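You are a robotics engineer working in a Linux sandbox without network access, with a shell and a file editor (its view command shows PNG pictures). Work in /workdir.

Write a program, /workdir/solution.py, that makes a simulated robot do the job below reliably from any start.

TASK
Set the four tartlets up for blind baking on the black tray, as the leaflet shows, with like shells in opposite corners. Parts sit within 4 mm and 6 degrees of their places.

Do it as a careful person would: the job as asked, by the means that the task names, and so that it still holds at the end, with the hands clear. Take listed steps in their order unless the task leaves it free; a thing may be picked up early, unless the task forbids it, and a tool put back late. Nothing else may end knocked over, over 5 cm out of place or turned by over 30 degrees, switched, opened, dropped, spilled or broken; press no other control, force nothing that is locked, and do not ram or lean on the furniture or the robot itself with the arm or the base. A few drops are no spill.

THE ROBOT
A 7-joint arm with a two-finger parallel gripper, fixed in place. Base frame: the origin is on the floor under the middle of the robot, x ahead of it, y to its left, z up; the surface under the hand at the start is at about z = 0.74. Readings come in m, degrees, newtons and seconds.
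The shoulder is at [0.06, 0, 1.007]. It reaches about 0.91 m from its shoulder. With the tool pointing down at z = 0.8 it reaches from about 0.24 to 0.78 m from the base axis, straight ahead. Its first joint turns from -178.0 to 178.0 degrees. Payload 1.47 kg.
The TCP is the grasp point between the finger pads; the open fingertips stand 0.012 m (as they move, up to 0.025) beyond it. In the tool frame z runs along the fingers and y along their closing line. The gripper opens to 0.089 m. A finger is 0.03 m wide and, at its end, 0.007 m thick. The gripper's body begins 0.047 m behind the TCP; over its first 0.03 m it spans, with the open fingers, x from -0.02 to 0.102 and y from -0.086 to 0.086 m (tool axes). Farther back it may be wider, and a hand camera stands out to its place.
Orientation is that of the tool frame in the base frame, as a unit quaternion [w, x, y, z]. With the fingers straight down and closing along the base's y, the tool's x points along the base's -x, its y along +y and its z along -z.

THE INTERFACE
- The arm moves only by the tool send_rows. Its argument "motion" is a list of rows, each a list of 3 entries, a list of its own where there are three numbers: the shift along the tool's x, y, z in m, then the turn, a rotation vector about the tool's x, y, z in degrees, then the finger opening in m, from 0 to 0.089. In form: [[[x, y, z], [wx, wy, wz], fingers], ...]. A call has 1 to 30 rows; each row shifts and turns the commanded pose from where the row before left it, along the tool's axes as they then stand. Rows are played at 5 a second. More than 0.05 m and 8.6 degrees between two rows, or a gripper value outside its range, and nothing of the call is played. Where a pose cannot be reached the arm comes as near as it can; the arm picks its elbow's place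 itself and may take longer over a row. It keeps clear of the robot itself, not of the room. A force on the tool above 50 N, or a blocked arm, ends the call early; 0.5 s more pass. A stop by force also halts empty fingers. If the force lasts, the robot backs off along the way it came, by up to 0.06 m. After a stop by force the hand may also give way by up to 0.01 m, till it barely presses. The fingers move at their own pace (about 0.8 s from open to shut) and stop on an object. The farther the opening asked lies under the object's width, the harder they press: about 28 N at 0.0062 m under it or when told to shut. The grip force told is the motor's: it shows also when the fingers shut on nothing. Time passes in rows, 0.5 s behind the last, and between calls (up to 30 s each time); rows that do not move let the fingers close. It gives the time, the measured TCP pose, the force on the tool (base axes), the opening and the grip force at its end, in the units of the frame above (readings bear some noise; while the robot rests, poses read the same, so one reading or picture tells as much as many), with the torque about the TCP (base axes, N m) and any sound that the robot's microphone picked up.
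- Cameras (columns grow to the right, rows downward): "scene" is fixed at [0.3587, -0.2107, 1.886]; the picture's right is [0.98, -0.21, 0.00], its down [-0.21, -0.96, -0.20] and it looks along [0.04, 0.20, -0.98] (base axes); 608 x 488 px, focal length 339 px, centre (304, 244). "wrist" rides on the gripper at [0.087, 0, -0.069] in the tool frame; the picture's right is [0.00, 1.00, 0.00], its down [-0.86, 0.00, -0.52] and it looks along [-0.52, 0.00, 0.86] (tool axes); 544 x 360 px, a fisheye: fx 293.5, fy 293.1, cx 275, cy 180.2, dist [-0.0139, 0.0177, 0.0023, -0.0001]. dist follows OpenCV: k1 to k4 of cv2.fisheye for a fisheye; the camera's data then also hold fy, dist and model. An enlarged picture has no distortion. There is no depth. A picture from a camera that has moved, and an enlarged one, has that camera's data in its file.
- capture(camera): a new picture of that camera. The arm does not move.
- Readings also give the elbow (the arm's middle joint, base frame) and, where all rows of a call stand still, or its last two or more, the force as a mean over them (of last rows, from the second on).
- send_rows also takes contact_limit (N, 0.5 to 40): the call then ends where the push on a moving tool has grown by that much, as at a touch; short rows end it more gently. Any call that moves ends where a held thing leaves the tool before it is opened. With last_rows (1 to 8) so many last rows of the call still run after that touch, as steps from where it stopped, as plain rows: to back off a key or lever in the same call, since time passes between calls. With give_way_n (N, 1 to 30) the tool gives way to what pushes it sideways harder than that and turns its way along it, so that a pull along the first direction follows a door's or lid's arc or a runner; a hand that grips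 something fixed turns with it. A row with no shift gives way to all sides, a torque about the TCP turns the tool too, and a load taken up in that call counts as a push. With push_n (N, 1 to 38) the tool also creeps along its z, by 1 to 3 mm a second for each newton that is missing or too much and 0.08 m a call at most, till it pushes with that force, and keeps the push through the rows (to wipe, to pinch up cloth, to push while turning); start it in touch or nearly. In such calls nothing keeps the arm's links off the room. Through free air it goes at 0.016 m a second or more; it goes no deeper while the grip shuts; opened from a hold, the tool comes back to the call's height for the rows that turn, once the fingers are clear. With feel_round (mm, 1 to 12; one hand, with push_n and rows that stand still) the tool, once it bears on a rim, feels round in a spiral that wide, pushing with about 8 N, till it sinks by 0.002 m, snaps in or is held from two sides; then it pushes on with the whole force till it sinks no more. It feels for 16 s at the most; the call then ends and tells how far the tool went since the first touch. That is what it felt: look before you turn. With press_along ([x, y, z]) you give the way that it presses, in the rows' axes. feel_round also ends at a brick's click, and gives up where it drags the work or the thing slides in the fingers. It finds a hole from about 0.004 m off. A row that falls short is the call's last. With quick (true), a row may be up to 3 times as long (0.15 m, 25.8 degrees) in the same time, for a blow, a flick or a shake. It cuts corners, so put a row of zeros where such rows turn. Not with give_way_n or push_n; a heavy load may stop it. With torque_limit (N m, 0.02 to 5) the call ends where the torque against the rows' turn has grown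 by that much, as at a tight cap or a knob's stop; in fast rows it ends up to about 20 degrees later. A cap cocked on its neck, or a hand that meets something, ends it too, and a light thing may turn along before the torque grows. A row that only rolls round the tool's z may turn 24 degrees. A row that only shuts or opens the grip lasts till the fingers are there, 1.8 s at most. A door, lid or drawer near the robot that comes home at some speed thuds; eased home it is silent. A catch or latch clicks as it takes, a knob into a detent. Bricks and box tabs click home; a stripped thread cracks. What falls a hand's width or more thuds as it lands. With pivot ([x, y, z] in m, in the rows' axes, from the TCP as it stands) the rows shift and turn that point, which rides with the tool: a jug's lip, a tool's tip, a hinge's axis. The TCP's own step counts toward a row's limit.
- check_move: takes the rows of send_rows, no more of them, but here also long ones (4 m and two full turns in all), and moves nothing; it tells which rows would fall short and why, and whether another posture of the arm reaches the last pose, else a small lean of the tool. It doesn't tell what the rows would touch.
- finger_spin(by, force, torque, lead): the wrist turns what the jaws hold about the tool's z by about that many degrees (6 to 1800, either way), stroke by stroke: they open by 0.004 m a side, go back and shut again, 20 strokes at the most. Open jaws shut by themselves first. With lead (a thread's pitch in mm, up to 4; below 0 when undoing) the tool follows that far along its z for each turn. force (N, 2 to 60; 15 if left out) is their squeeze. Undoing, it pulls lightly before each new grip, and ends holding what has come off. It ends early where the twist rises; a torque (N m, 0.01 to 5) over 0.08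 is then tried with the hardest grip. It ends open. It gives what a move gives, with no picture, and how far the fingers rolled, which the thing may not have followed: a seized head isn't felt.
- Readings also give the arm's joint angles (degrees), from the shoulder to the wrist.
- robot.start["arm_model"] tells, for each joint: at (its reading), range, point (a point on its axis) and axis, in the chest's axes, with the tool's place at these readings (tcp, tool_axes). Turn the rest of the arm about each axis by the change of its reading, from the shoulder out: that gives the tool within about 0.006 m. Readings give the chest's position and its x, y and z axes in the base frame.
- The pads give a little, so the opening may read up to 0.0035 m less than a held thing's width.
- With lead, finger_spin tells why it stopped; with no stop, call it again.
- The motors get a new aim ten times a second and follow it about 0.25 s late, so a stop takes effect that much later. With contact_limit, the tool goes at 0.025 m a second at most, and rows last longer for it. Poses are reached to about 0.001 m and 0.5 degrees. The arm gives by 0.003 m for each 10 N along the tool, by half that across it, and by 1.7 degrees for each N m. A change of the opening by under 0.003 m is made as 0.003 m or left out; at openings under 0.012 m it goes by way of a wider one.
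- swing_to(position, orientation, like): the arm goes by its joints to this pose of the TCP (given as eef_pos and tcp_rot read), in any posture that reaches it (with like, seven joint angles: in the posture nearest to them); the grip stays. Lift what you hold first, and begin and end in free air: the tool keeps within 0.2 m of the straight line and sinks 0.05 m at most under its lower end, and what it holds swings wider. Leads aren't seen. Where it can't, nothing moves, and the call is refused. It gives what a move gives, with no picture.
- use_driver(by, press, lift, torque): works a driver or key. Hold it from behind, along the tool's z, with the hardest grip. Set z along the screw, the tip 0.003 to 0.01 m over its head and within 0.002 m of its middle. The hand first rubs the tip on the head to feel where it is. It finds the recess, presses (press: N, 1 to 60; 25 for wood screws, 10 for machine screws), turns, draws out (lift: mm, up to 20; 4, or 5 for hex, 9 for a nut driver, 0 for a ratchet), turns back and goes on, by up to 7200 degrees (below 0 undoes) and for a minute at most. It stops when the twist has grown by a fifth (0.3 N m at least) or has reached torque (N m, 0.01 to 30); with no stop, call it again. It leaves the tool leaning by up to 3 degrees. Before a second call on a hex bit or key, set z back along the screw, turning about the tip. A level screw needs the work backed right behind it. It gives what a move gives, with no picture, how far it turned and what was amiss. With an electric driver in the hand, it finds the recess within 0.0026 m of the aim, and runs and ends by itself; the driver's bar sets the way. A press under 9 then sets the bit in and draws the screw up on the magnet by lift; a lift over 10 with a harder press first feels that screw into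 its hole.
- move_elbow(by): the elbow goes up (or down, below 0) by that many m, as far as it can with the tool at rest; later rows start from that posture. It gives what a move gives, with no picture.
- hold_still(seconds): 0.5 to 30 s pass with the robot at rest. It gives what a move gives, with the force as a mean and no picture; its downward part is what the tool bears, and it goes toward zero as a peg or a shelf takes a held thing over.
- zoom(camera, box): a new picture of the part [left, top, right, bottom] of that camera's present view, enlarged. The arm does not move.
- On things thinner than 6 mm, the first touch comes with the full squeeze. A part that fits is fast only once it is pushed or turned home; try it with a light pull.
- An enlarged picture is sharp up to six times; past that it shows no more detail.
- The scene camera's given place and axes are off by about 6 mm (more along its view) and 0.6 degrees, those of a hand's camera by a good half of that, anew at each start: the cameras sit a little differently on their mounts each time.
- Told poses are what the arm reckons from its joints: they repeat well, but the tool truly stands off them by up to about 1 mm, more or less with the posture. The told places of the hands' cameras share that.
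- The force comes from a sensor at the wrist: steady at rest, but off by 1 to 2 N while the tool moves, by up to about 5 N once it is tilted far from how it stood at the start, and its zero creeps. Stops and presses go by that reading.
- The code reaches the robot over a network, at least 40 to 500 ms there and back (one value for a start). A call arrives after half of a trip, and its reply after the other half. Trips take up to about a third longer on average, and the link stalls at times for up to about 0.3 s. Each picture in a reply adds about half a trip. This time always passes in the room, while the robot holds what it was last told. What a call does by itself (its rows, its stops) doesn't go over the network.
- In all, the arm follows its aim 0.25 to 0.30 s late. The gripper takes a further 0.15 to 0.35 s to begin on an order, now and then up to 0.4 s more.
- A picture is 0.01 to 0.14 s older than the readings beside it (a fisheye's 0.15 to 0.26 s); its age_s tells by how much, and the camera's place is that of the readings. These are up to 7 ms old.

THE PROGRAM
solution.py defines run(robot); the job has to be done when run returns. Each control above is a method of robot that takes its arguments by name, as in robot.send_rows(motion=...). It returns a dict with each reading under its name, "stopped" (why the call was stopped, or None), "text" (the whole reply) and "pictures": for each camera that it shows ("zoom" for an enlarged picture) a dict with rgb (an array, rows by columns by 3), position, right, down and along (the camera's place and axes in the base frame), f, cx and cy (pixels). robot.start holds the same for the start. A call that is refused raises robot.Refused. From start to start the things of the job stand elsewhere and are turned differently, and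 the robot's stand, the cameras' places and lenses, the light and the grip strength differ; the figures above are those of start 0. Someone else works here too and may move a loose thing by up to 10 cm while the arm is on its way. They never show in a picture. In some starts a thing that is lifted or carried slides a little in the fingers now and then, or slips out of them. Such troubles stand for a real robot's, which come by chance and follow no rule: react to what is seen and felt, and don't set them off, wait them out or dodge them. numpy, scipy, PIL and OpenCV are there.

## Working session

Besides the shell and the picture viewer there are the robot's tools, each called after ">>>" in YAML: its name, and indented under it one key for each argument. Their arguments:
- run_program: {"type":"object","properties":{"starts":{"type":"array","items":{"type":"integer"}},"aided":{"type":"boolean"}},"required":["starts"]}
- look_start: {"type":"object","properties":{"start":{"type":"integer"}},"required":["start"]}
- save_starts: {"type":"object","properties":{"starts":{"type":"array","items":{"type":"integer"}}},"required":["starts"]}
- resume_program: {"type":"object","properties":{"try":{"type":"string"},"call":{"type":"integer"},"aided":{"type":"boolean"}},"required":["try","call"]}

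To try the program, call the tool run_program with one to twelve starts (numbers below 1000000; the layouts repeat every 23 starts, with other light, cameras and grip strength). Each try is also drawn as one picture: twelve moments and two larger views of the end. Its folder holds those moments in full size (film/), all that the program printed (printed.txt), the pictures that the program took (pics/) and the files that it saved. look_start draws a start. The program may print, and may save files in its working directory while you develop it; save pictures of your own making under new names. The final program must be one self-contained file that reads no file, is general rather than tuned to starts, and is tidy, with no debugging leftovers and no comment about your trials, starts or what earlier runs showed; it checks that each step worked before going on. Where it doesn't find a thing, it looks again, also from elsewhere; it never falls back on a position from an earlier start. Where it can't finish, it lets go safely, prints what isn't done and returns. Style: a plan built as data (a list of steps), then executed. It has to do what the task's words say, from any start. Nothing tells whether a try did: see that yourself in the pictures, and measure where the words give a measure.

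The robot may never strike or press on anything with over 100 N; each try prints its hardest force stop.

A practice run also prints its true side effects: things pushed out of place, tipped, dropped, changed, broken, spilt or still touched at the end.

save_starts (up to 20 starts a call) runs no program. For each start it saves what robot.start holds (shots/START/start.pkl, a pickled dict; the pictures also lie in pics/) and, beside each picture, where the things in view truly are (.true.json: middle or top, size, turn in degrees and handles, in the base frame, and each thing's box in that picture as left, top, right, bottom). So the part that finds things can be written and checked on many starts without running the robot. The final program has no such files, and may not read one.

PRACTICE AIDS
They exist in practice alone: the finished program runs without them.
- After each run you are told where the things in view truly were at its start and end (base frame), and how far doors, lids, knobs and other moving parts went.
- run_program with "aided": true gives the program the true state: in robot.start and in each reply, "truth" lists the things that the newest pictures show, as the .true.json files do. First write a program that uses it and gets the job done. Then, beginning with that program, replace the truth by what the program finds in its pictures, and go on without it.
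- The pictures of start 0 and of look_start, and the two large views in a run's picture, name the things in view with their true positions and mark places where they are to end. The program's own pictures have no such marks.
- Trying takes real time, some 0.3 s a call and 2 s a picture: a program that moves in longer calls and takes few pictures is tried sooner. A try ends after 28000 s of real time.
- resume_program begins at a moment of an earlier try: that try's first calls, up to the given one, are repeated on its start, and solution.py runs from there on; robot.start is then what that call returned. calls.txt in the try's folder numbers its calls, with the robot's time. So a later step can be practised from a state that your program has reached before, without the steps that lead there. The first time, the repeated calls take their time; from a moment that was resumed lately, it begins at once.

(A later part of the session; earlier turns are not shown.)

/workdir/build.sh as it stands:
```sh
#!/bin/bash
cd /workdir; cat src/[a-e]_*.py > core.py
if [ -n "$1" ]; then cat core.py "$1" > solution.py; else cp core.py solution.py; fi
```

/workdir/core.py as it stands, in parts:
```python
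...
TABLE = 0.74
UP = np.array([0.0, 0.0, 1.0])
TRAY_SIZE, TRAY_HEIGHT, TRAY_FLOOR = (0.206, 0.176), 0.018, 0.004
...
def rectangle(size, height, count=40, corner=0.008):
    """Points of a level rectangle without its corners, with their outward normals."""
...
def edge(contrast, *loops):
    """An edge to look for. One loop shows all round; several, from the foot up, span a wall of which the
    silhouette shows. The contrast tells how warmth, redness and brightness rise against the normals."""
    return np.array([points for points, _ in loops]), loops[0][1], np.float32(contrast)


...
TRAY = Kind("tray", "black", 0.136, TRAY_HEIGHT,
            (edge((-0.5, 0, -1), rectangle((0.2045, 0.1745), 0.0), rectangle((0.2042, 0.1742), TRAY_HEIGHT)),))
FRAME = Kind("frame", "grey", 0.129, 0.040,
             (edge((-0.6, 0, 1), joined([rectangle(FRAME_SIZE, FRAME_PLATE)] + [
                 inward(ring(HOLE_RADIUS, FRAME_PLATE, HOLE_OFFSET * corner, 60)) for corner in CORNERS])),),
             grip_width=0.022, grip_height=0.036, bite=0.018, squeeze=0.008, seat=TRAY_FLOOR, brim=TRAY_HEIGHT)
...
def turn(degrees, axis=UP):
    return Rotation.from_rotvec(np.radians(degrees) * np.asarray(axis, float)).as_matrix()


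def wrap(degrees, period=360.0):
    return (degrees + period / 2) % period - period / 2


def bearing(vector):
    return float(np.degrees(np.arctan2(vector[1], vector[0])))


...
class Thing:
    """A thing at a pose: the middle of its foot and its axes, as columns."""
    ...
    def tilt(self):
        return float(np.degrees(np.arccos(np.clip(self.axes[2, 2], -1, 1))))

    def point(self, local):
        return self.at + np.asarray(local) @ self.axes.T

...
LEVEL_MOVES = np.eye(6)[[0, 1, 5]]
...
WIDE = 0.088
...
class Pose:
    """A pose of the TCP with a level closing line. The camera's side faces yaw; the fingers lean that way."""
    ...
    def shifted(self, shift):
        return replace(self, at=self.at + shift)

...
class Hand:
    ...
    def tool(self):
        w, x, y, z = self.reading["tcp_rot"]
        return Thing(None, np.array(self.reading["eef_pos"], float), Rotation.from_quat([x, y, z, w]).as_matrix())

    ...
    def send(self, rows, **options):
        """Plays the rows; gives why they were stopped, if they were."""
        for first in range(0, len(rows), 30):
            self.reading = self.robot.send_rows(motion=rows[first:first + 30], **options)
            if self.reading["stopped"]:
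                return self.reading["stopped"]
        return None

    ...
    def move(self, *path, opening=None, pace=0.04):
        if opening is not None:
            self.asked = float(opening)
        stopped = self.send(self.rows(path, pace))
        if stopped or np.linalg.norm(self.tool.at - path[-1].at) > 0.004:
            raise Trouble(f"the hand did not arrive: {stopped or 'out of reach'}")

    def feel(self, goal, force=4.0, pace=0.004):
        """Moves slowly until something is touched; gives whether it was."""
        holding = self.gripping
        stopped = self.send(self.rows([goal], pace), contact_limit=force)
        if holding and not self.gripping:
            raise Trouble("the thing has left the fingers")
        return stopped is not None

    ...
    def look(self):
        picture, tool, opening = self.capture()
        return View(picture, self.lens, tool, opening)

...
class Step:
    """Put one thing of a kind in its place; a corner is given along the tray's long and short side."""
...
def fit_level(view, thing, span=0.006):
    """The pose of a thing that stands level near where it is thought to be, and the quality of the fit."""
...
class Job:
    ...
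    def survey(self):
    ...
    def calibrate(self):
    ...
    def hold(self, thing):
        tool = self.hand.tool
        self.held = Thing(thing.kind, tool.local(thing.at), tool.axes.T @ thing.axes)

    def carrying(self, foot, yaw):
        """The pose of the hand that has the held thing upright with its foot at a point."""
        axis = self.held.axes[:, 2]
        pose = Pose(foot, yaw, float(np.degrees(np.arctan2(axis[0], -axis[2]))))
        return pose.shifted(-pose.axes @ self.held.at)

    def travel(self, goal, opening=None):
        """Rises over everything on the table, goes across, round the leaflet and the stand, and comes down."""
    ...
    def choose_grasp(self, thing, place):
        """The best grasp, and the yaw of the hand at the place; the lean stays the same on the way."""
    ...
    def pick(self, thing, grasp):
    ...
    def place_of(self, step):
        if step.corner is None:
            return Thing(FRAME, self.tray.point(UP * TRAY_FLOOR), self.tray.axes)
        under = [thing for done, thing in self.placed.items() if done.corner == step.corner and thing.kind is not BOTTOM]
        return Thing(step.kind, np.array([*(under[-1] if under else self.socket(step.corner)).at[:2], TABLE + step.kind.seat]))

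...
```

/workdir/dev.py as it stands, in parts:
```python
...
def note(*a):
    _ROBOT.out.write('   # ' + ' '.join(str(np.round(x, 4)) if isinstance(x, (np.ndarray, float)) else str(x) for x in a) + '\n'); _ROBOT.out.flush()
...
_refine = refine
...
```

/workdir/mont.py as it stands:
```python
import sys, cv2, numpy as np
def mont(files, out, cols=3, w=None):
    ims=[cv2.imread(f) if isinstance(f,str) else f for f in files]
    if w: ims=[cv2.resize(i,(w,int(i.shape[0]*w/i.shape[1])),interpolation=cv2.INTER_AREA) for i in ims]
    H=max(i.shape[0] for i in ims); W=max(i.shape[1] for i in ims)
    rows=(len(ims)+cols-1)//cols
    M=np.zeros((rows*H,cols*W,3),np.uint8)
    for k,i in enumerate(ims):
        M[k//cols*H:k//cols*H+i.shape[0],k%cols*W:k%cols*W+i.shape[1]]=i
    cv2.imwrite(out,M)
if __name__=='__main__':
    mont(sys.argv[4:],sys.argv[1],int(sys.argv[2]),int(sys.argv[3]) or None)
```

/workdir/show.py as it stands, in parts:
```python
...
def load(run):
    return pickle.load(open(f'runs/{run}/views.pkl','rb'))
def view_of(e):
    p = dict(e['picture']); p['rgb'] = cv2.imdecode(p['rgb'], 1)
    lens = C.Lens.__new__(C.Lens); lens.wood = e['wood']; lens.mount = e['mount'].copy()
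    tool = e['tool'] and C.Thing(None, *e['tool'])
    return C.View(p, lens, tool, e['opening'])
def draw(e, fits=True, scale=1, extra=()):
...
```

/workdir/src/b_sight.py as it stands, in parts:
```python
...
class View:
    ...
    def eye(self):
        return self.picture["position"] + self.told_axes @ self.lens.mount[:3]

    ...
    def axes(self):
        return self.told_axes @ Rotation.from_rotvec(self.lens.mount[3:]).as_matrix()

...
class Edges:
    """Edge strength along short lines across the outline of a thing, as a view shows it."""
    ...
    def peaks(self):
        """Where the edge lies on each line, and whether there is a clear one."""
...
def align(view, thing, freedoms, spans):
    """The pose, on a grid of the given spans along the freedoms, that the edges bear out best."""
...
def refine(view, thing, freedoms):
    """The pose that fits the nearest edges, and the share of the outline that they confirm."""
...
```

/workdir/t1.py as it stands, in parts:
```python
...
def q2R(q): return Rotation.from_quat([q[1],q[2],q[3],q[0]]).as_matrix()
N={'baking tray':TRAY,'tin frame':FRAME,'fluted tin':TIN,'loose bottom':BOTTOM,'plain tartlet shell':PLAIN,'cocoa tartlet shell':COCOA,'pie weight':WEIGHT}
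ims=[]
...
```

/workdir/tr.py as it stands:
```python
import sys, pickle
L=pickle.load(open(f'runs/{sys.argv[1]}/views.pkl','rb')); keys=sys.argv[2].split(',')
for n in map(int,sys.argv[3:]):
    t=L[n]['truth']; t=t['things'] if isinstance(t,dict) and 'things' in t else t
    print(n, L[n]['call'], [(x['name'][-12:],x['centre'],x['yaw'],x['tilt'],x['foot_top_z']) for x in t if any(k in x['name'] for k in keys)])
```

```bash
cd /workdir; for s in 53 55; do awk '/STEP frame/{f=1} /STEP tin/{f=0} f' runs/010_start$s/trace.txt | sed 's/ q\[[^]]*\]//; s/send_rows//; s/tin frame//' | grep -v "view\|zoom\|capture" | cut -c1-165 | tail -n +4 | head -34; python tr.py 010_start$s tray,frame 13 14 15; done
```

```text
   # fit 11 tray 3 [0.4214 0.4637 0.74  ] yaw 144.1 tilt 0.0 q 0.79
32 move  14  t65.6 p[0.1755, 0.6902, 0.8495] F[0.1, 0.1, 0.1] T[-0.02, 0.02, 0.0] o0.0887 g0.1  
   # fit 12 frame 3 [0.176  0.6915 0.74  ] yaw 29.7 tilt 0.0 q 0.66
34 move  4  t68.2 p[0.1766, 0.6915, 0.8095] F[0.0, 0.1, 0.2] T[-0.02, 0.01, 0.0] o0.0424 g0.1  
35 feel  10  t70.9 p[0.1757, 0.6917, 0.7829] F[0.0, 0.0, 0.1] T[0.0, 0.0, 0.0] o0.0424 g0.0  
36 fingers  1 IN  [-1  0 23] tilt0 t73.0 p[0.1757, 0.6917, 0.783] F[-0.2, 0.1, 0.1] T[-0.01, -0.03, 0.01] o0.0217 g24.8  
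37 move  20 IN  [-1  0 23] tilt0 t77.8 p[0.4216, 0.4654, 0.8237] F[0.1, 0.1, -2.0] T[-0.02, 0.01, 0.0] o0.0217 g24.7  
   # fit 13 frame 3 [0.4208 0.4654 0.7807] yaw -35.4 tilt 0.2 q 0.52
   # fit 13 frame 6 [0.4211 0.465  0.779 ] yaw -35.6 tilt 0.4 q 0.92
39 move  2 IN  [ 0  0 23] tilt0 t79.4 p[0.4224, 0.464, 0.8108] F[0.0, -0.1, -2.3] T[0.01, 0.0, 0.0] o0.0217 g24.1  
40 feel  14 IN  [ 0  0 23] tilt3 t82.8 p[0.4227, 0.4645, 0.7912] F[-0.1, 0.0, -1.6] T[0.06, 0.05, -0.04] o0.0217 g24.3 stopped in row 13: the force on the tool chang
   # touch True [0.4722 0.4482 2.4809]
41 move  2 IN  [ 0  0 23] tilt2 t84.0 p[0.4223, 0.4628, 0.8022] F[-0.4, 0.6, -2.2] T[0.0, 0.05, -0.05] o0.0217 g24.7  
42 feel  9 IN  [ 0  0 23] tilt0 t86.1 p[0.4233, 0.4633, 0.7949] F[-0.7, 0.6, -1.6] T[-0.01, 0.0, -0.05] o0.0217 g24.2 stopped in row 7: the force on the tool changed
   # touch True [-0.0619  0.0692  6.1809]
43 move  2 IN  [ 0  0 23] tilt1 t87.3 p[0.4215, 0.4644, 0.8027] F[-0.1, 0.1, -2.1] T[-0.01, -0.02, 0.0] o0.0217 g24.5  
44 feel  9 IN  [ 0  0 23] tilt3 t89.9 p[0.4213, 0.4645, 0.7908] F[-0.1, 0.0, -1.7] T[0.01, 0.01, 0.01] o0.0217 g24.2 stopped in row 9: the force on the tool changed 
   # touch True [ 0.2062 -0.3728  2.0809]
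45 move  2 IN  [ 0  0 23] tilt3 t91.1 p[0.4212, 0.4631, 0.8023] F[-0.1, 0.2, -2.2] T[-0.03, 0.0, 0.0] o0.0217 g24.5  
46 feel  9 IN  [-1  0 27] tilt3 t93.2 p[0.4218, 0.4635, 0.7947] F[-0.3, 0.2, -1.8] T[-0.02, -0.01, -0.02] o0.0217 g24.6 stopped in row 7: the force on the tool chang
   # touch True [0.3931 0.5822 5.9809]
47 move  2 IN  [-1 -1 27] tilt3 t94.4 p[0.4225, 0.4648, 0.8027] F[-0.1, 0.1, -2.0] T[-0.02, -0.02, -0.01] o0.0217 g25.2  
48 feel  9 IN  [-1  0 27] tilt3 t96.5 p[0.4232, 0.465, 0.7948] F[0.0, 0.3, -2.1] T[-0.04, 0.0, 0.0] o0.0217 g24.8 stopped in row 7: the force on the tool changed by 
   # touch True [ 0.1512 -0.1858  6.0809]
49 move  2 IN  [-1 -1 26] tilt2 t97.7 p[0.4223, 0.4627, 0.8022] F[-0.8, 0.8, -2.2] T[0.06, 0.06, -0.1] o0.0217 g24.6  
50 feel  9 IN  [-1 -1 27] tilt3 t99.9 p[0.4226, 0.4619, 0.7945] F[-0.6, 0.4, -1.7] T[0.0, 0.04, -0.05] o0.0217 g24.7 stopped in row 7: the force on the tool changed 
   # touch True [ 0.0591 -0.1968  5.7809]
51 move  2 IN  [-1  0 26] tilt3 t101.1 p[0.4242, 0.4643, 0.8024] F[-1.1, 0.7, -2.1] T[0.01, 0.07, -0.12] o0.0217 g24.6  
52 feel  9 IN  [-1  0 27] tilt3 t103.2 p[0.4243, 0.4645, 0.7947] F[-0.7, 0.6, -1.8] T[-0.01, 0.0, -0.06] o0.0217 g25.0 stopped in row 7: the force on the tool change
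   # touch True [0.1172 0.1352 5.9809]
53 move  2 IN  [-1  0 27] tilt3 t104.3 p[0.4205, 0.4632, 0.802] F[0.2, -0.1, -1.8] T[-0.05, -0.01, 0.04] o0.0217 g25.4  
54 feel  9 IN  [-1  0 27] tilt3 t106.6 p[0.4203, 0.4632, 0.7946] F[0.3, -0.3, -1.8] T[-0.05, -0.01, -0.03] o0.0217 g24.6 stopped in row 7: the force on the tool chan
   # touch True [ 0.0272 -0.5387  5.8809]
55 move  2 IN  [-1 -1 27] tilt4 t107.8 p[0.4217, 0.4663, 0.8028] F[0.5, -0.2, -1.9] T[-0.03, -0.02, 0.02] o0.0217 g24.6  
13 38 [('baking tray', [0.419, 0.462, 0.749], -36.0, 0, [0.74, 0.758]), ('tin frame', [0.421, 0.465, 0.801], -35.0, 0, [0.78, 0.821])]
14 60 [('baking tray', [0.419, 0.461, 0.749], -36.0, 0, [0.74, 0.758]), ('tin frame', [0.421, 0.466, 0.768], -36.0, 3, [0.744, 0.792])]
15 62 [('baking tray', [0.419, 0.461, 0.749], -36.0, 0, [0.74, 0.758]), ('tin frame', [0.421, 0.466, 0.768], -36.0, 3, [0.744, 0.792])]
   # fit 11 tray 3 [0.4347 0.4133 0.74  ] yaw 136.1 tilt 0.0 q 0.89
32 move  12  t70.2 p[0.2606, 0.6449, 0.849] F[0.4, 0.1, 0.1] T[-0.02, 0.06, 0.0] o0.0887 g0.0  
   # fit 12 frame 3 [0.2582 0.647  0.74  ] yaw 117.6 tilt 0.0 q 0.85
34 move  4  t73.1 p[0.2578, 0.6473, 0.8102] F[0.0, -0.1, 0.0] T[0.01, 0.01, -0.01] o0.0415 g0.1  
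35 feel  10  t76.0 p[0.2582, 0.6466, 0.782] F[0.2, 0.2, 0.6] T[-0.04, 0.02, 0.0] o0.0415 g0.1  
36 fingers  1 IN  [ 0  0 22] tilt0 t78.1 p[0.2582, 0.6467, 0.7824] F[-0.2, 0.4, 0.6] T[-0.23, -0.03, -0.08] o0.0215 g23.0  
37 move  18 IN  [ 0  0 23] tilt0 t82.6 p[0.436, 0.4135, 0.8225] F[-0.1, 0.2, -1.9] T[-0.03, -0.01, -0.01] o0.0215 g22.6  
   # fit 13 frame 3 [0.4363 0.4125 0.7801] yaw 136.7 tilt 0.4 q 0.93
   # fit 13 frame 6 [0.4362 0.4125 0.78  ] yaw 136.8 tilt 0.5 q 0.95
39 move  2 IN  [ 0  0 22] tilt0 t84.5 p[0.4345, 0.4141, 0.8084] F[0.1, 0.1, -2.3] T[-0.02, 0.02, 0.0] o0.0215 g23.2  
40 feel  13 IN  [ 1  0 22] tilt3 t87.6 p[0.4345, 0.4147, 0.7902] F[0.2, 0.3, -2.1] T[-0.07, 0.03, -0.01] o0.0215 g22.7 stopped in row 12: the force on the tool chang
   # touch True [0.1491 0.6003 3.6529]
41 move  2 IN  [ 0  0 23] tilt3 t88.9 p[0.4348, 0.4125, 0.8006] F[-0.3, 0.1, -2.2] T[-0.02, -0.04, 0.01] o0.0215 g22.7  
42 feel  9 IN  [ 1  0 22] tilt3 t91.3 p[0.4356, 0.4137, 0.7902] F[-0.7, 0.3, -2.0] T[-0.05, -0.1, -0.01] o0.0215 g23.4 stopped in row 8: the force on the tool change
   # touch True [0.2403 0.5711 3.6529]
43 move  2 IN  [ 0 -1 22] tilt3 t92.6 p[0.4333, 0.4144, 0.8] F[0.1, 0.3, -2.0] T[-0.06, 0.02, -0.01] o0.0215 g23.2  
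44 feel  9 IN  [ 0  0 22] tilt3 t95.1 p[0.4338, 0.415, 0.7902] F[-0.1, -0.5, -2.1] T[-0.02, -0.08, 0.07] o0.0215 g22.9 stopped in row 8: the force on the tool change
   # touch True [ 0.4579 -0.0704  3.6529]
45 move  2 IN  [ 0  1 22] tilt3 t96.4 p[0.4323, 0.413, 0.8004] F[-0.2, 0.1, -1.9] T[-0.03, -0.03, 0.0] o0.0215 g22.7  
46 feel  9 IN  [ 1  0 22] tilt3 t98.9 p[0.4333, 0.4139, 0.7904] F[0.3, 0.1, -2.1] T[-0.03, 0.04, -0.01] o0.0215 g23.5 stopped in row 8: the force on the tool changed
   # touch True [-0.0801  0.8091  3.8529]
47 move  2 IN  [ 0  0 22] tilt3 t100.2 p[0.4352, 0.4146, 0.8001] F[-0.2, 0.1, -2.2] T[-0.02, -0.03, 0.0] o0.0215 g22.3  
48 feel  9 IN  [ 1  0 22] tilt3 t102.6 p[0.4354, 0.4145, 0.7902] F[-0.2, 0.1, -1.9] T[-0.02, -0.03, -0.01] o0.0215 g22.8 stopped in row 8: the force on the tool chan
   # touch True [ 0.0784 -0.6084  3.6529]
49 move  2 IN  [ 0 -1 22] tilt3 t103.9 p[0.4341, 0.4123, 0.8] F[-0.2, 0.3, -2.2] T[-0.05, -0.03, 0.0] o0.0215 g23.3  
50 feel  9 IN  [ 0  0 22] tilt3 t106.4 p[0.4345, 0.4128, 0.7899] F[-0.2, 0.6, -2.2] T[-0.1, -0.03, -0.01] o0.0215 g23.5 stopped in row 8: the force on the tool chang
   # touch True [0.1111 0.6799 3.3529]
51 move  2 IN  [ 1  0 23] tilt2 t107.7 p[0.4365, 0.4139, 0.8006] F[0.1, 0.1, -2.4] T[-0.03, 0.01, 0.01] o0.0215 g22.7  
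52 feel  9 IN  [ 1  0 22] tilt3 t110.1 p[0.4364, 0.4136, 0.7902] F[0.1, 0.1, -1.8] T[-0.01, 0.04, 0.02] o0.0215 g22.7 stopped in row 8: the force on the tool changed
   # touch True [ 0.0696 -0.5377  3.6529]
53 move  2 IN  [ 0  0 22] tilt3 t111.4 p[0.432, 0.4144, 0.7999] F[0.0, 0.5, -2.0] T[-0.07, -0.01, -0.01] o0.0215 g22.7  
54 feel  9 IN  [ 0 -1 22] tilt2 t113.9 p[0.4328, 0.4139, 0.7899] F[0.0, 0.2, -1.6] T[-0.03, 0.01, 0.01] o0.0215 g23.0 stopped in row 8: the force on the tool changed
   # touch True [ 0.4287 -0.1616  3.3529]
55 move  2 IN  [-1 -1 22] tilt4 t115.2 p[0.4343, 0.4167, 0.801] F[-0.9, -0.5, -1.4] T[-0.03, -0.03, -0.04] o0.0215 g22.5  
13 38 [('baking tray', [0.433, 0.412, 0.749], -44.0, 0, [0.74, 0.758]), ('tin frame', [0.436, 0.413, 0.8], 137.0, 0, [0.78, 0.821])]
14 60 [('baking tray', [0.434, 0.413, 0.749], -44.0, 0, [0.74, 0.758]), ('tin frame', [0.433, 0.415, 0.771], 135.0, 4, [0.744, 0.798])]
15 62 [('baking tray', [0.434, 0.413, 0.749], -44.0, 0, [0.74, 0.758]), ('tin frame', [0.433, 0.415, 0.771], 135.0, 4, [0.744, 0.798])]
```

```bash
cd /workdir && cat > slides.py <<'EOF'
import sys,re,glob,numpy as np
for d in sys.argv[1:]:
    prev=None
    for l in open(d+'/trace.txt'):
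        m=re.match(r'(\d+) (\w+) \w+ (\d+) IN (.{9}) \[(.*?)\] tilt(\d+) t([\d.]+)',l)
        if m:
            v=np.array(m[5].split(),int); tilt=int(m[6])
            if prev and prev[0]==m[4] and (abs(v-prev[1]).max()>1 or abs(tilt-prev[2])>1): print(d[-7:],m[1],m[2],m[4],prev[1],'->',v,'tilt',prev[2],'->',tilt,'t',m[7])
            prev=(m[4],v,tilt)
        elif 'send_rows' in l: prev=None
        if 'left the tool' in l and 'TROUBLE' not in l: print(d[-7:],re.sub(r' q\[.*?\]','',l.strip())[:220])
EOF
python slides.py runs/009_* runs/010_*
```

```text
start26 51 move fluted ti [ 1 -1 24] -> [-1 -2 23] tilt 0 -> 1 t 105.9
start26 246 feel plain tar [ 1 -2 60] -> [ 1 -2 39] tilt 0 -> 0 t 486.8
start47 40 feel tin frame [ 0  0 23] -> [ 0 -1 23] tilt 0 -> 3 t 81.3
start47 42 feel tin frame [ 0 -1 23] -> [ 0  0 23] tilt 3 -> 0 t 84.5
start47 44 feel tin frame [ 0 -1 23] -> [ 0 -1 23] tilt 1 -> 3 t 88.0
start47 50 feel tin frame [ 1  0 23] -> [ 0  0 22] tilt 4 -> 2 t 98.6
start47 54 feel tin frame [ 0  0 22] -> [-1  0 22] tilt 2 -> 0 t 105.3
start47 235 feel cocoa tar [-1 -1 60] -> [ 0 -1 40] tilt 0 -> 0 t 446.9
start48 40 feel tin frame [-1  0 23] -> [ 0  0 23] tilt 0 -> 3 t 78.6
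start48 46 feel tin frame [ 0  0 23] -> [-1  0 23] tilt 3 -> 0 t 89.0
start48 217 feel cocoa tar [ 0  0 59] -> [ 0  0 41] tilt 0 -> 0 t 390.6
start48 250 move send_rows 20  t448.6 p[0.693, 0.2322, 0.8453] F[0.2, -0.6, 0.1] T[0.08, 0.03, 0.0] o0.0112 g0.1 stopped in row 5: the held thing left the tool; the commanded pose is now the measured one
start50 40 feel tin frame [-2  0 23] -> [-1  0 23] tilt 0 -> 3 t 81.8
start50 44 feel tin frame [-1  1 24] -> [-1  0 23] tilt 2 -> 0 t 88.6
start51 40 feel tin frame [-1  1 23] -> [ 0  2 24] tilt 0 -> 3 t 78.4
start51 42 feel tin frame [-1  1 24] -> [-1  2 24] tilt 3 -> 1 t 81.1
start51 44 feel tin frame [ 0  2 24] -> [ 0  1 24] tilt 1 -> 3 t 84.4
start51 146 move loose bot [ 1  0 19] -> [ 1  2 19] tilt 1 -> 1 t 256.9
start51 221 feel cocoa tar [ 1  0 59] -> [ 1  0 40] tilt 0 -> 0 t 387.6
start53 40 feel tin frame [ 0  0 23] -> [ 0  0 23] tilt 0 -> 3 t 82.8
start53 42 feel tin frame [ 0  0 23] -> [ 0  0 23] tilt 2 -> 0 t 86.1
start53 44 feel tin frame [ 0  0 23] -> [ 0  0 23] tilt 1 -> 3 t 89.9
start53 46 feel tin frame [ 0  0 23] -> [-1  0 27] tilt 3 -> 3 t 93.2
start53 202 move plain tar [-1  1 27] -> [-1 -1 27] tilt 0 -> 0 t 378.4
start54 37 move tin frame [ 0 -1 23] -> [ 0  0 30] tilt 0 -> 2 t 72.6
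start54 40 feel tin frame [-1  0 30] -> [-1  0 30] tilt 2 -> 0 t 77.0
start54 146 move cocoa tar [-1  0 25] -> [-2  1 26] tilt 0 -> 5 t 267.8
start54 206 move pie weigh [ 0  0 28] -> [ 0  0 30] tilt 0 -> 0 t 371.3
start54 243 feel plain tar [-1 -2 59] -> [-1 -1 39] tilt 0 -> 0 t 439.6
start55 40 feel tin frame [ 0  0 22] -> [ 1  0 22] tilt 0 -> 3 t 87.6
start55 55 move tin frame [ 0 -1 22] -> [-1 -1 22] tilt 2 -> 4 t 115.2
start55 66 move fluted ti [ 1  0 23] -> [-1  0 23] tilt 0 -> 0 t 135.2
start55 105 feel fluted ti [ 0  0 24] -> [-1  1 24] tilt 0 -> 5 t 216.2
start55 152 move loose bot [-1  0 20] -> [-1  0 20] tilt 1 -> 7 t 307.6
start57 232 feel cocoa tar [ 0 -1 60] -> [-1 -1 41] tilt 0 -> 0 t 420.4
```

```bash
cd /workdir && cat > trayfit.py <<'EOF'
import show, glob, numpy as np, core as C, cv2
from mont import mont
ims=[]
for d in sorted(glob.glob('runs/010_*')):
    L=show.load(d[5:]); e=L[11]; v=show.view_of(e)
    T=[x for x in e['truth'] if x['name']=='baking tray'][0]
    f=e['fits'][0]; t=C.Thing(C.TRAY,f[1],f[2]); true=np.array([*T['centre'][:2],.74])
    # camera error as seen on the held frame
    h=L[13]; hf=h['fits'][1]; F=[x for x in h['truth'] if x['name']=='tin frame'][0]
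    herr=hf[1]+hf[2][:,2]*.02-F['centre']
    E=C.Edges(v,t,.003); off,clear=E.peaks(); loc=E.points
    sides=[]
    for ax,sg in ((0,1),(0,-1),(1,1),(1,-1)):
        m=(loc[:,ax]*sg>(.101 if ax==0 else .086))&(abs(loc[:,1-ax])<(.081 if ax==0 else .096))&clear
        n=t.axes[:,ax]*sg
        if m.sum(): sides.append('%+4.0f° z%2.0f %+.1f'%(C.wrap(C.bearing(n)-C.bearing(v.tool.axes[:,0])),loc[m,2].mean()*1000,np.median(off[m])/E.scale*1000))
    print(d[-2:],'err tool',((t.at-true)@v.tool.axes*1000).round(1)[:2],'held err',(herr@v.tool.axes*1000).round(1),'q%.2f'%f[4],sorted(sides))
    if d[-2:] in('53','55'): ims.append(show.draw(e,True,2))
mont(ims,'/tmp/m.png',2,780)
EOF
python trayfit.py
```

```text
47 err tool [ 2.1 -1.2] held err [ 0.2 -0.4  0.9] q0.82 [' +22° z 0 +0.1', ' -68° z18 -0.3', '+112° z18 -0.2', '-158° z18 +0.0']
48 err tool [2.  0.1] held err [1.  0.8 0.3] q0.93 ['  -4° z 0 +0.1', ' +86° z18 -0.2', ' -94° z18 -0.7', '+176° z18 +0.2']
50 err tool [ 2.4 -0.4] held err [ 0.7 -0.3 -0. ] q0.93 [' +78° z18 -0.3', ' -12° z 0 +0.2', '+168° z18 +0.1', '-102° z18 -0.6']
51 err tool [ 1.5 -1.1] held err [-0.6 -1.4  0.2] q0.84 ['  +2° z 0 -0.1', ' +92° z18 -0.1', ' -88° z18 -1.1', '-178° z18 -0.1']
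52 err tool [-1.1 -0.2] held err [ 0.1  0.1 -0.5] q0.73 ['  -1° z 0 -0.0', ' +89° z18 -0.0', ' -91° z18 -0.3', '+179° z18 -1.4']
53 err tool [ 2.7 -1. ] held err [-0.1  0.   2. ] q0.79 [' +40° z 0 -0.7', ' -50° z18 -0.2', '+130° z18 -0.6', '-140° z18 -0.1']
54 err tool [1.4 0.5] held err [ 0.1  1.  -2.1] q0.83 ['  -8° z 0 +1.0', ' +82° z18 -0.2', ' -98° z18 -0.4', '+172° z18 +0.4']
55 err tool [2.1 0.5] held err [-0.2  0.4  0. ] q0.89 ['  -5° z 0 +0.0', ' +85° z18 -0.1', ' -95° z18 -0.6', '+175° z18 +0.1']
56 err tool [0.4 0.8] held err [0.2 1.  0.2] q1.00 [' +53° z18 +0.1', ' -37° z 0 -0.0', '+143° z18 +0.1', '-127° z18 +0.1']
57 err tool [-0.5 -0.7] held err [-0.2  0.4  0.5] q0.78 [' +65° z18 -0.2', ' -25° z 0 -0.1', '+155° z18 -1.2', '-115° z18 -0.7']
```

View /tmp/m.png

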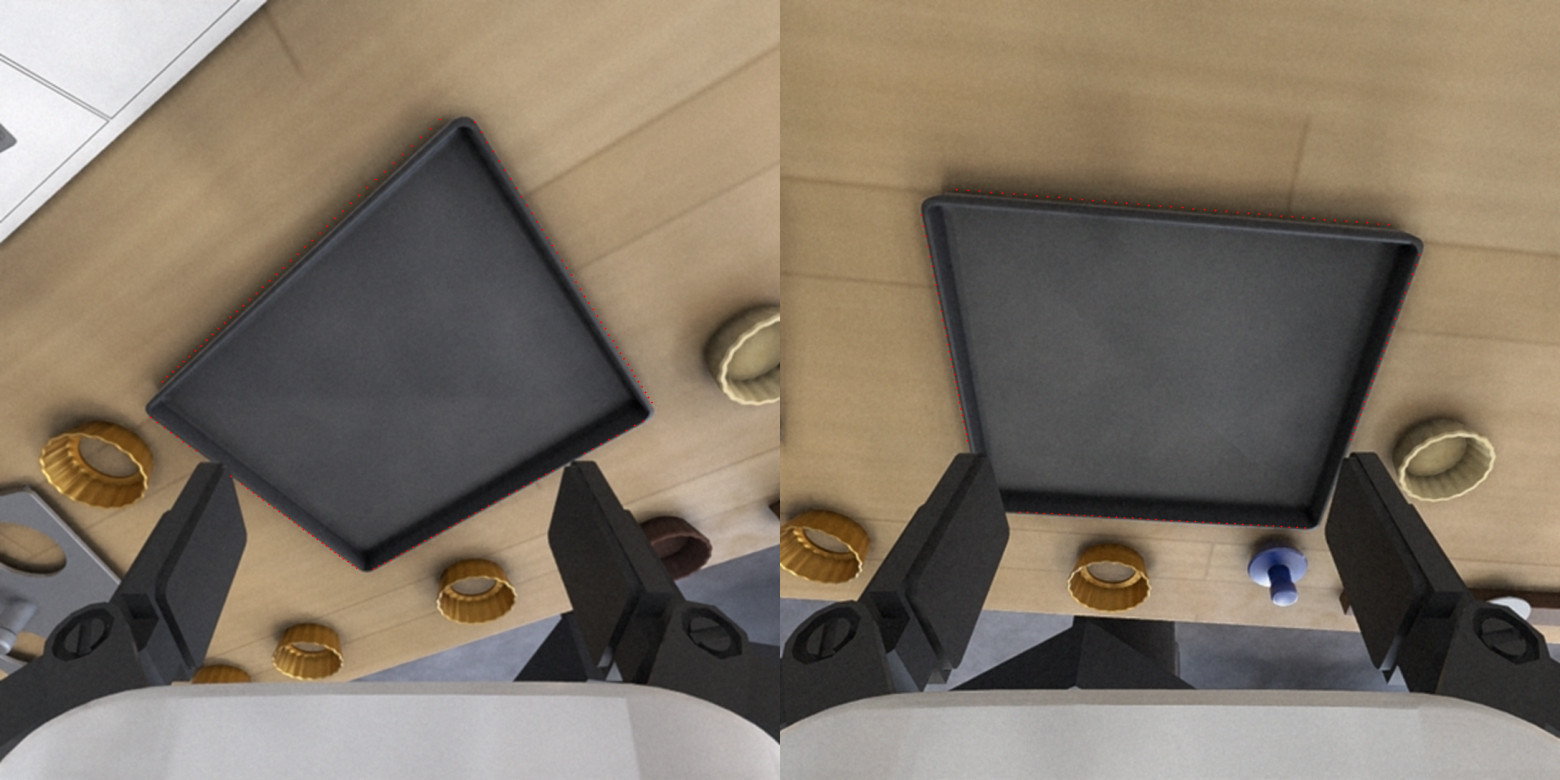

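```bash
cd /workdir && cat > trayfit2.py <<'EOF'
import show, glob, numpy as np, core as C, cv2
from dataclasses import replace
D=[]
for d in sorted(glob.glob('runs/010_*')):
    L=show.load(d[5:]); e=L[11]; v=show.view_of(e)
    T=[x for x in e['truth'] if x['name']=='baking tray'][0]
    h=L[13]; hf=h['fits'][1]; F=[x for x in h['truth'] if x['name']=='tin frame'][0]
    D.append((v,np.array([*T['centre'][:2],.74]),e['fits'][0][2],hf[1]+hf[2][:,2]*.02-F['centre']))
for con in ((-0.5,0,-1),(-1,0,-.3),(-1,0,0)):
  for grow,z in ((-.0018,.018),(-.001,.017),(0,.016),(-.001,.016)):
    K=replace(C.TRAY,edges=(C.edge(con,C.rectangle((.206+grow,.176+grow),z)),)); R=[];Q=[];Z=[]
    for v,true,ax,herr in D:
        t=C.Thing(K,true.copy(),ax); t,q=C.refine(v,C.align(v,t,C.LEVEL_MOVES,(.006,.006,.03)),C.LEVEL_MOVES)
        R.append(((t.at-true-herr)@v.tool.axes*1000)[:2]); Q.append(q); Z.append(C.refine(v,t,np.eye(6)[[0,1,2,5]])[0].at[2]-.74)
    print(con,grow,z,'mean',np.mean(R,0).round(2),'sd',np.std(R,0).round(2),'q %.2f min %.2f'%(np.mean(Q),min(Q)),'dz %.1f sd %.1f'%(np.mean(Z)*1e3,np.std(Z)*1e3))
v=D[7][0]; im=v.picture['rgb'][...,::-1]; H=im.shape[0]
cv2.imwrite('/tmp/m.png',cv2.resize(np.hstack([im[int(H*.22):int(H*.36),int(H*.15):int(H*.4)],im[int(H*.58):int(H*.72),int(H*.55):int(H*.8)]]),None,fx=4,fy=4,interpolation=cv2.INTER_CUBIC)); print(im.shape)
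EOF
python trayfit2.py
```

```text
(-0.5, 0, -1) -0.0018 0.018 mean [ 1.53 -0.5 ] sd [1.19 0.56] q 0.91 min 0.75 dz -0.3 sd 0.3
(-0.5, 0, -1) -0.001 0.017 mean [ 0.78 -0.41] sd [1.07 0.5 ] q 0.90 min 0.62 dz -0.1 sd 0.6
(-0.5, 0, -1) 0 0.016 mean [ 0.11 -0.43] sd [1.07 0.52] q 0.90 min 0.63 dz -0.1 sd 0.6
(-0.5, 0, -1) -0.001 0.016 mean [ 0.45 -0.97] sd [1.11 0.61] q 0.79 min 0.60 dz 0.6 sd 0.9
(-1, 0, -0.3) -0.0018 0.018 mean [ 2.36 -0.05] sd [0.99 0.54] q 0.80 min 0.67 dz -0.5 sd 0.5
(-1, 0, -0.3) -0.001 0.017 mean [ 1.47 -0.07] sd [1.01 0.48] q 0.82 min 0.71 dz -0.2 sd 0.5
(-1, 0, -0.3) 0 0.016 mean [ 1.16 -0.07] sd [0.99 0.47] q 0.81 min 0.70 dz -0.1 sd 0.5
(-1, 0, -0.3) -0.001 0.016 mean [ 0.27 -0.29] sd [1.03 0.45] q 0.72 min 0.54 dz 0.7 sd 0.5
(-1, 0, 0) -0.0018 0.018 mean [2.61 0.13] sd [0.86 0.61] q 0.82 min 0.66 dz -0.4 sd 0.5
(-1, 0, 0) -0.001 0.017 mean [2.07 0.12] sd [0.84 0.56] q 0.82 min 0.72 dz -0.1 sd 0.5
(-1, 0, 0) 0 0.016 mean [1.41 0.11] sd [0.83 0.53] q 0.83 min 0.73 dz -0.0 sd 0.5
(-1, 0, 0) -0.001 0.016 mean [ 1.72 -0.  ] sd [1.03 0.48] q 0.71 min 0.50 dz 0.9 sd 0.5
(544, 544, 3)
```

View /tmp/m.png

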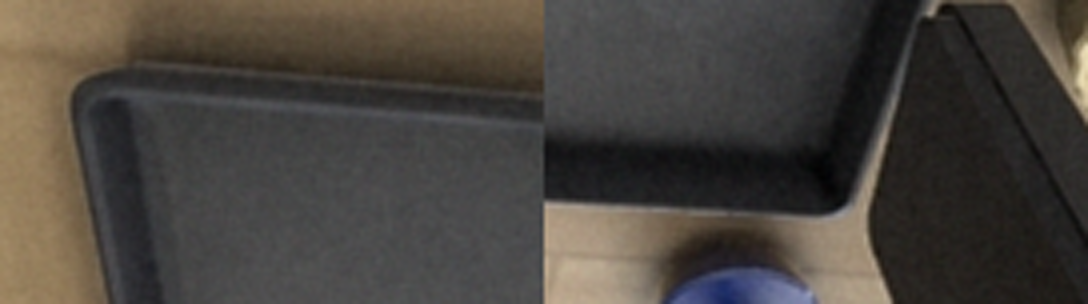

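```bash
cd /workdir
cat > exp2.py <<'EOF'

def run(robot):
    job = Job(robot); job.survey(); job.calibrate(); hand = job.hand
    true = lambda name: [x for x in robot.truth if x['name'] == name][0]
    frame = next(t for t in job.loose if t.kind is FRAME)
    grasp, yaw = job.choose_grasp(frame, job.place_of(Step(FRAME)))
    K = replace(TRAY, edges=(edge((-0.5, 0, -1), rectangle((0.2048, 0.1748), 0.0175)),)); fits = []
    for dyaw, lean, ahead, high in ((0, 31, 0, .19), (0, 18, .04, .18), (0, 31, 0, .15), (70, 25, 0.02, .18), (-70, 25, 0.02, .18)):
        pose = Pose(job.tray.at + UP * high + ahead * turn(yaw + dyaw)[:, 0], yaw + dyaw, lean)
        pose = pose.shifted(-pose.axes @ [0.087, 0, -0.069])
        try: job.travel(pose, WIDE)
        except Trouble as t: print(t); continue
        view = hand.look(); t = Thing(K, job.tray.at, job.tray.axes)
        t, q = _refine(view, align(view, t, LEVEL_MOVES, (.008, .008, .05)), LEVEL_MOVES); fits.append(t)
    job.pick(frame, grasp); out = ''
    for n, aside in enumerate(((3, 0), (-3, 0), (0, 3), (0, -3), (2.5, 2.5), (-2.5, -2.5))):
        job.travel(job.carrying(job.tray.at + UP * 0.04, yaw))
        view = hand.look()
        f, q = refine(view, fit_level(view, job.carried, 0.004)[0], np.eye(6)); job.hold(f)
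        if n == 0:
            herr = (f.point(UP * .02) - true('tin frame')['centre']) * [1, 1, 0]
            print('tray errs', [((t.at - true('baking tray')['centre'] - herr) @ turn(yaw) * 1000)[:2].round(1).tolist() for t in fits], [round(wrap(t.yaw - fits[0].yaw), 2) for t in fits])
        T = true('baking tray'); tray = Thing(TRAY, np.array([*T['centre'][:2], TABLE]) + herr, fits[0].axes if n == 0 else turn(fits[0].yaw + round(wrap(T['yaw'] - fits[0].yaw, 180))))
        goal = job.carrying(tray.point([aside[0] / 1000, aside[1] / 1000, TRAY_FLOOR]), hand.pose.yaw + wrap(tray.yaw - f.yaw, 180))
        hand.move(goal.shifted(UP * 0.022), pace=0.02)
        hand.feel(goal.shifted(UP * -0.001), 4, 0.0025); a = (hand.tool.at - goal.at)[2] * 1000
        hand.send([[[0, 0, 0], [0, 0, 0], hand.asked]], push_n=6, feel_round=4)
        out += f"\n{aside} {a:.1f} -> {((hand.tool.at - goal.at) @ tray.axes * 1000).round(1)} tilt {true('tin frame')['tilt']} tray {(np.subtract(true('baking tray')['centre'], T['centre']) * 1000)[:2].round()} {str(hand.reading['stopped'])[:150]}"
        note(hand.reading['text'])
    print(out)
EOF
./build.sh; cat core.py exp2.py dev.py > solution.py
```

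```text
(no output)
```

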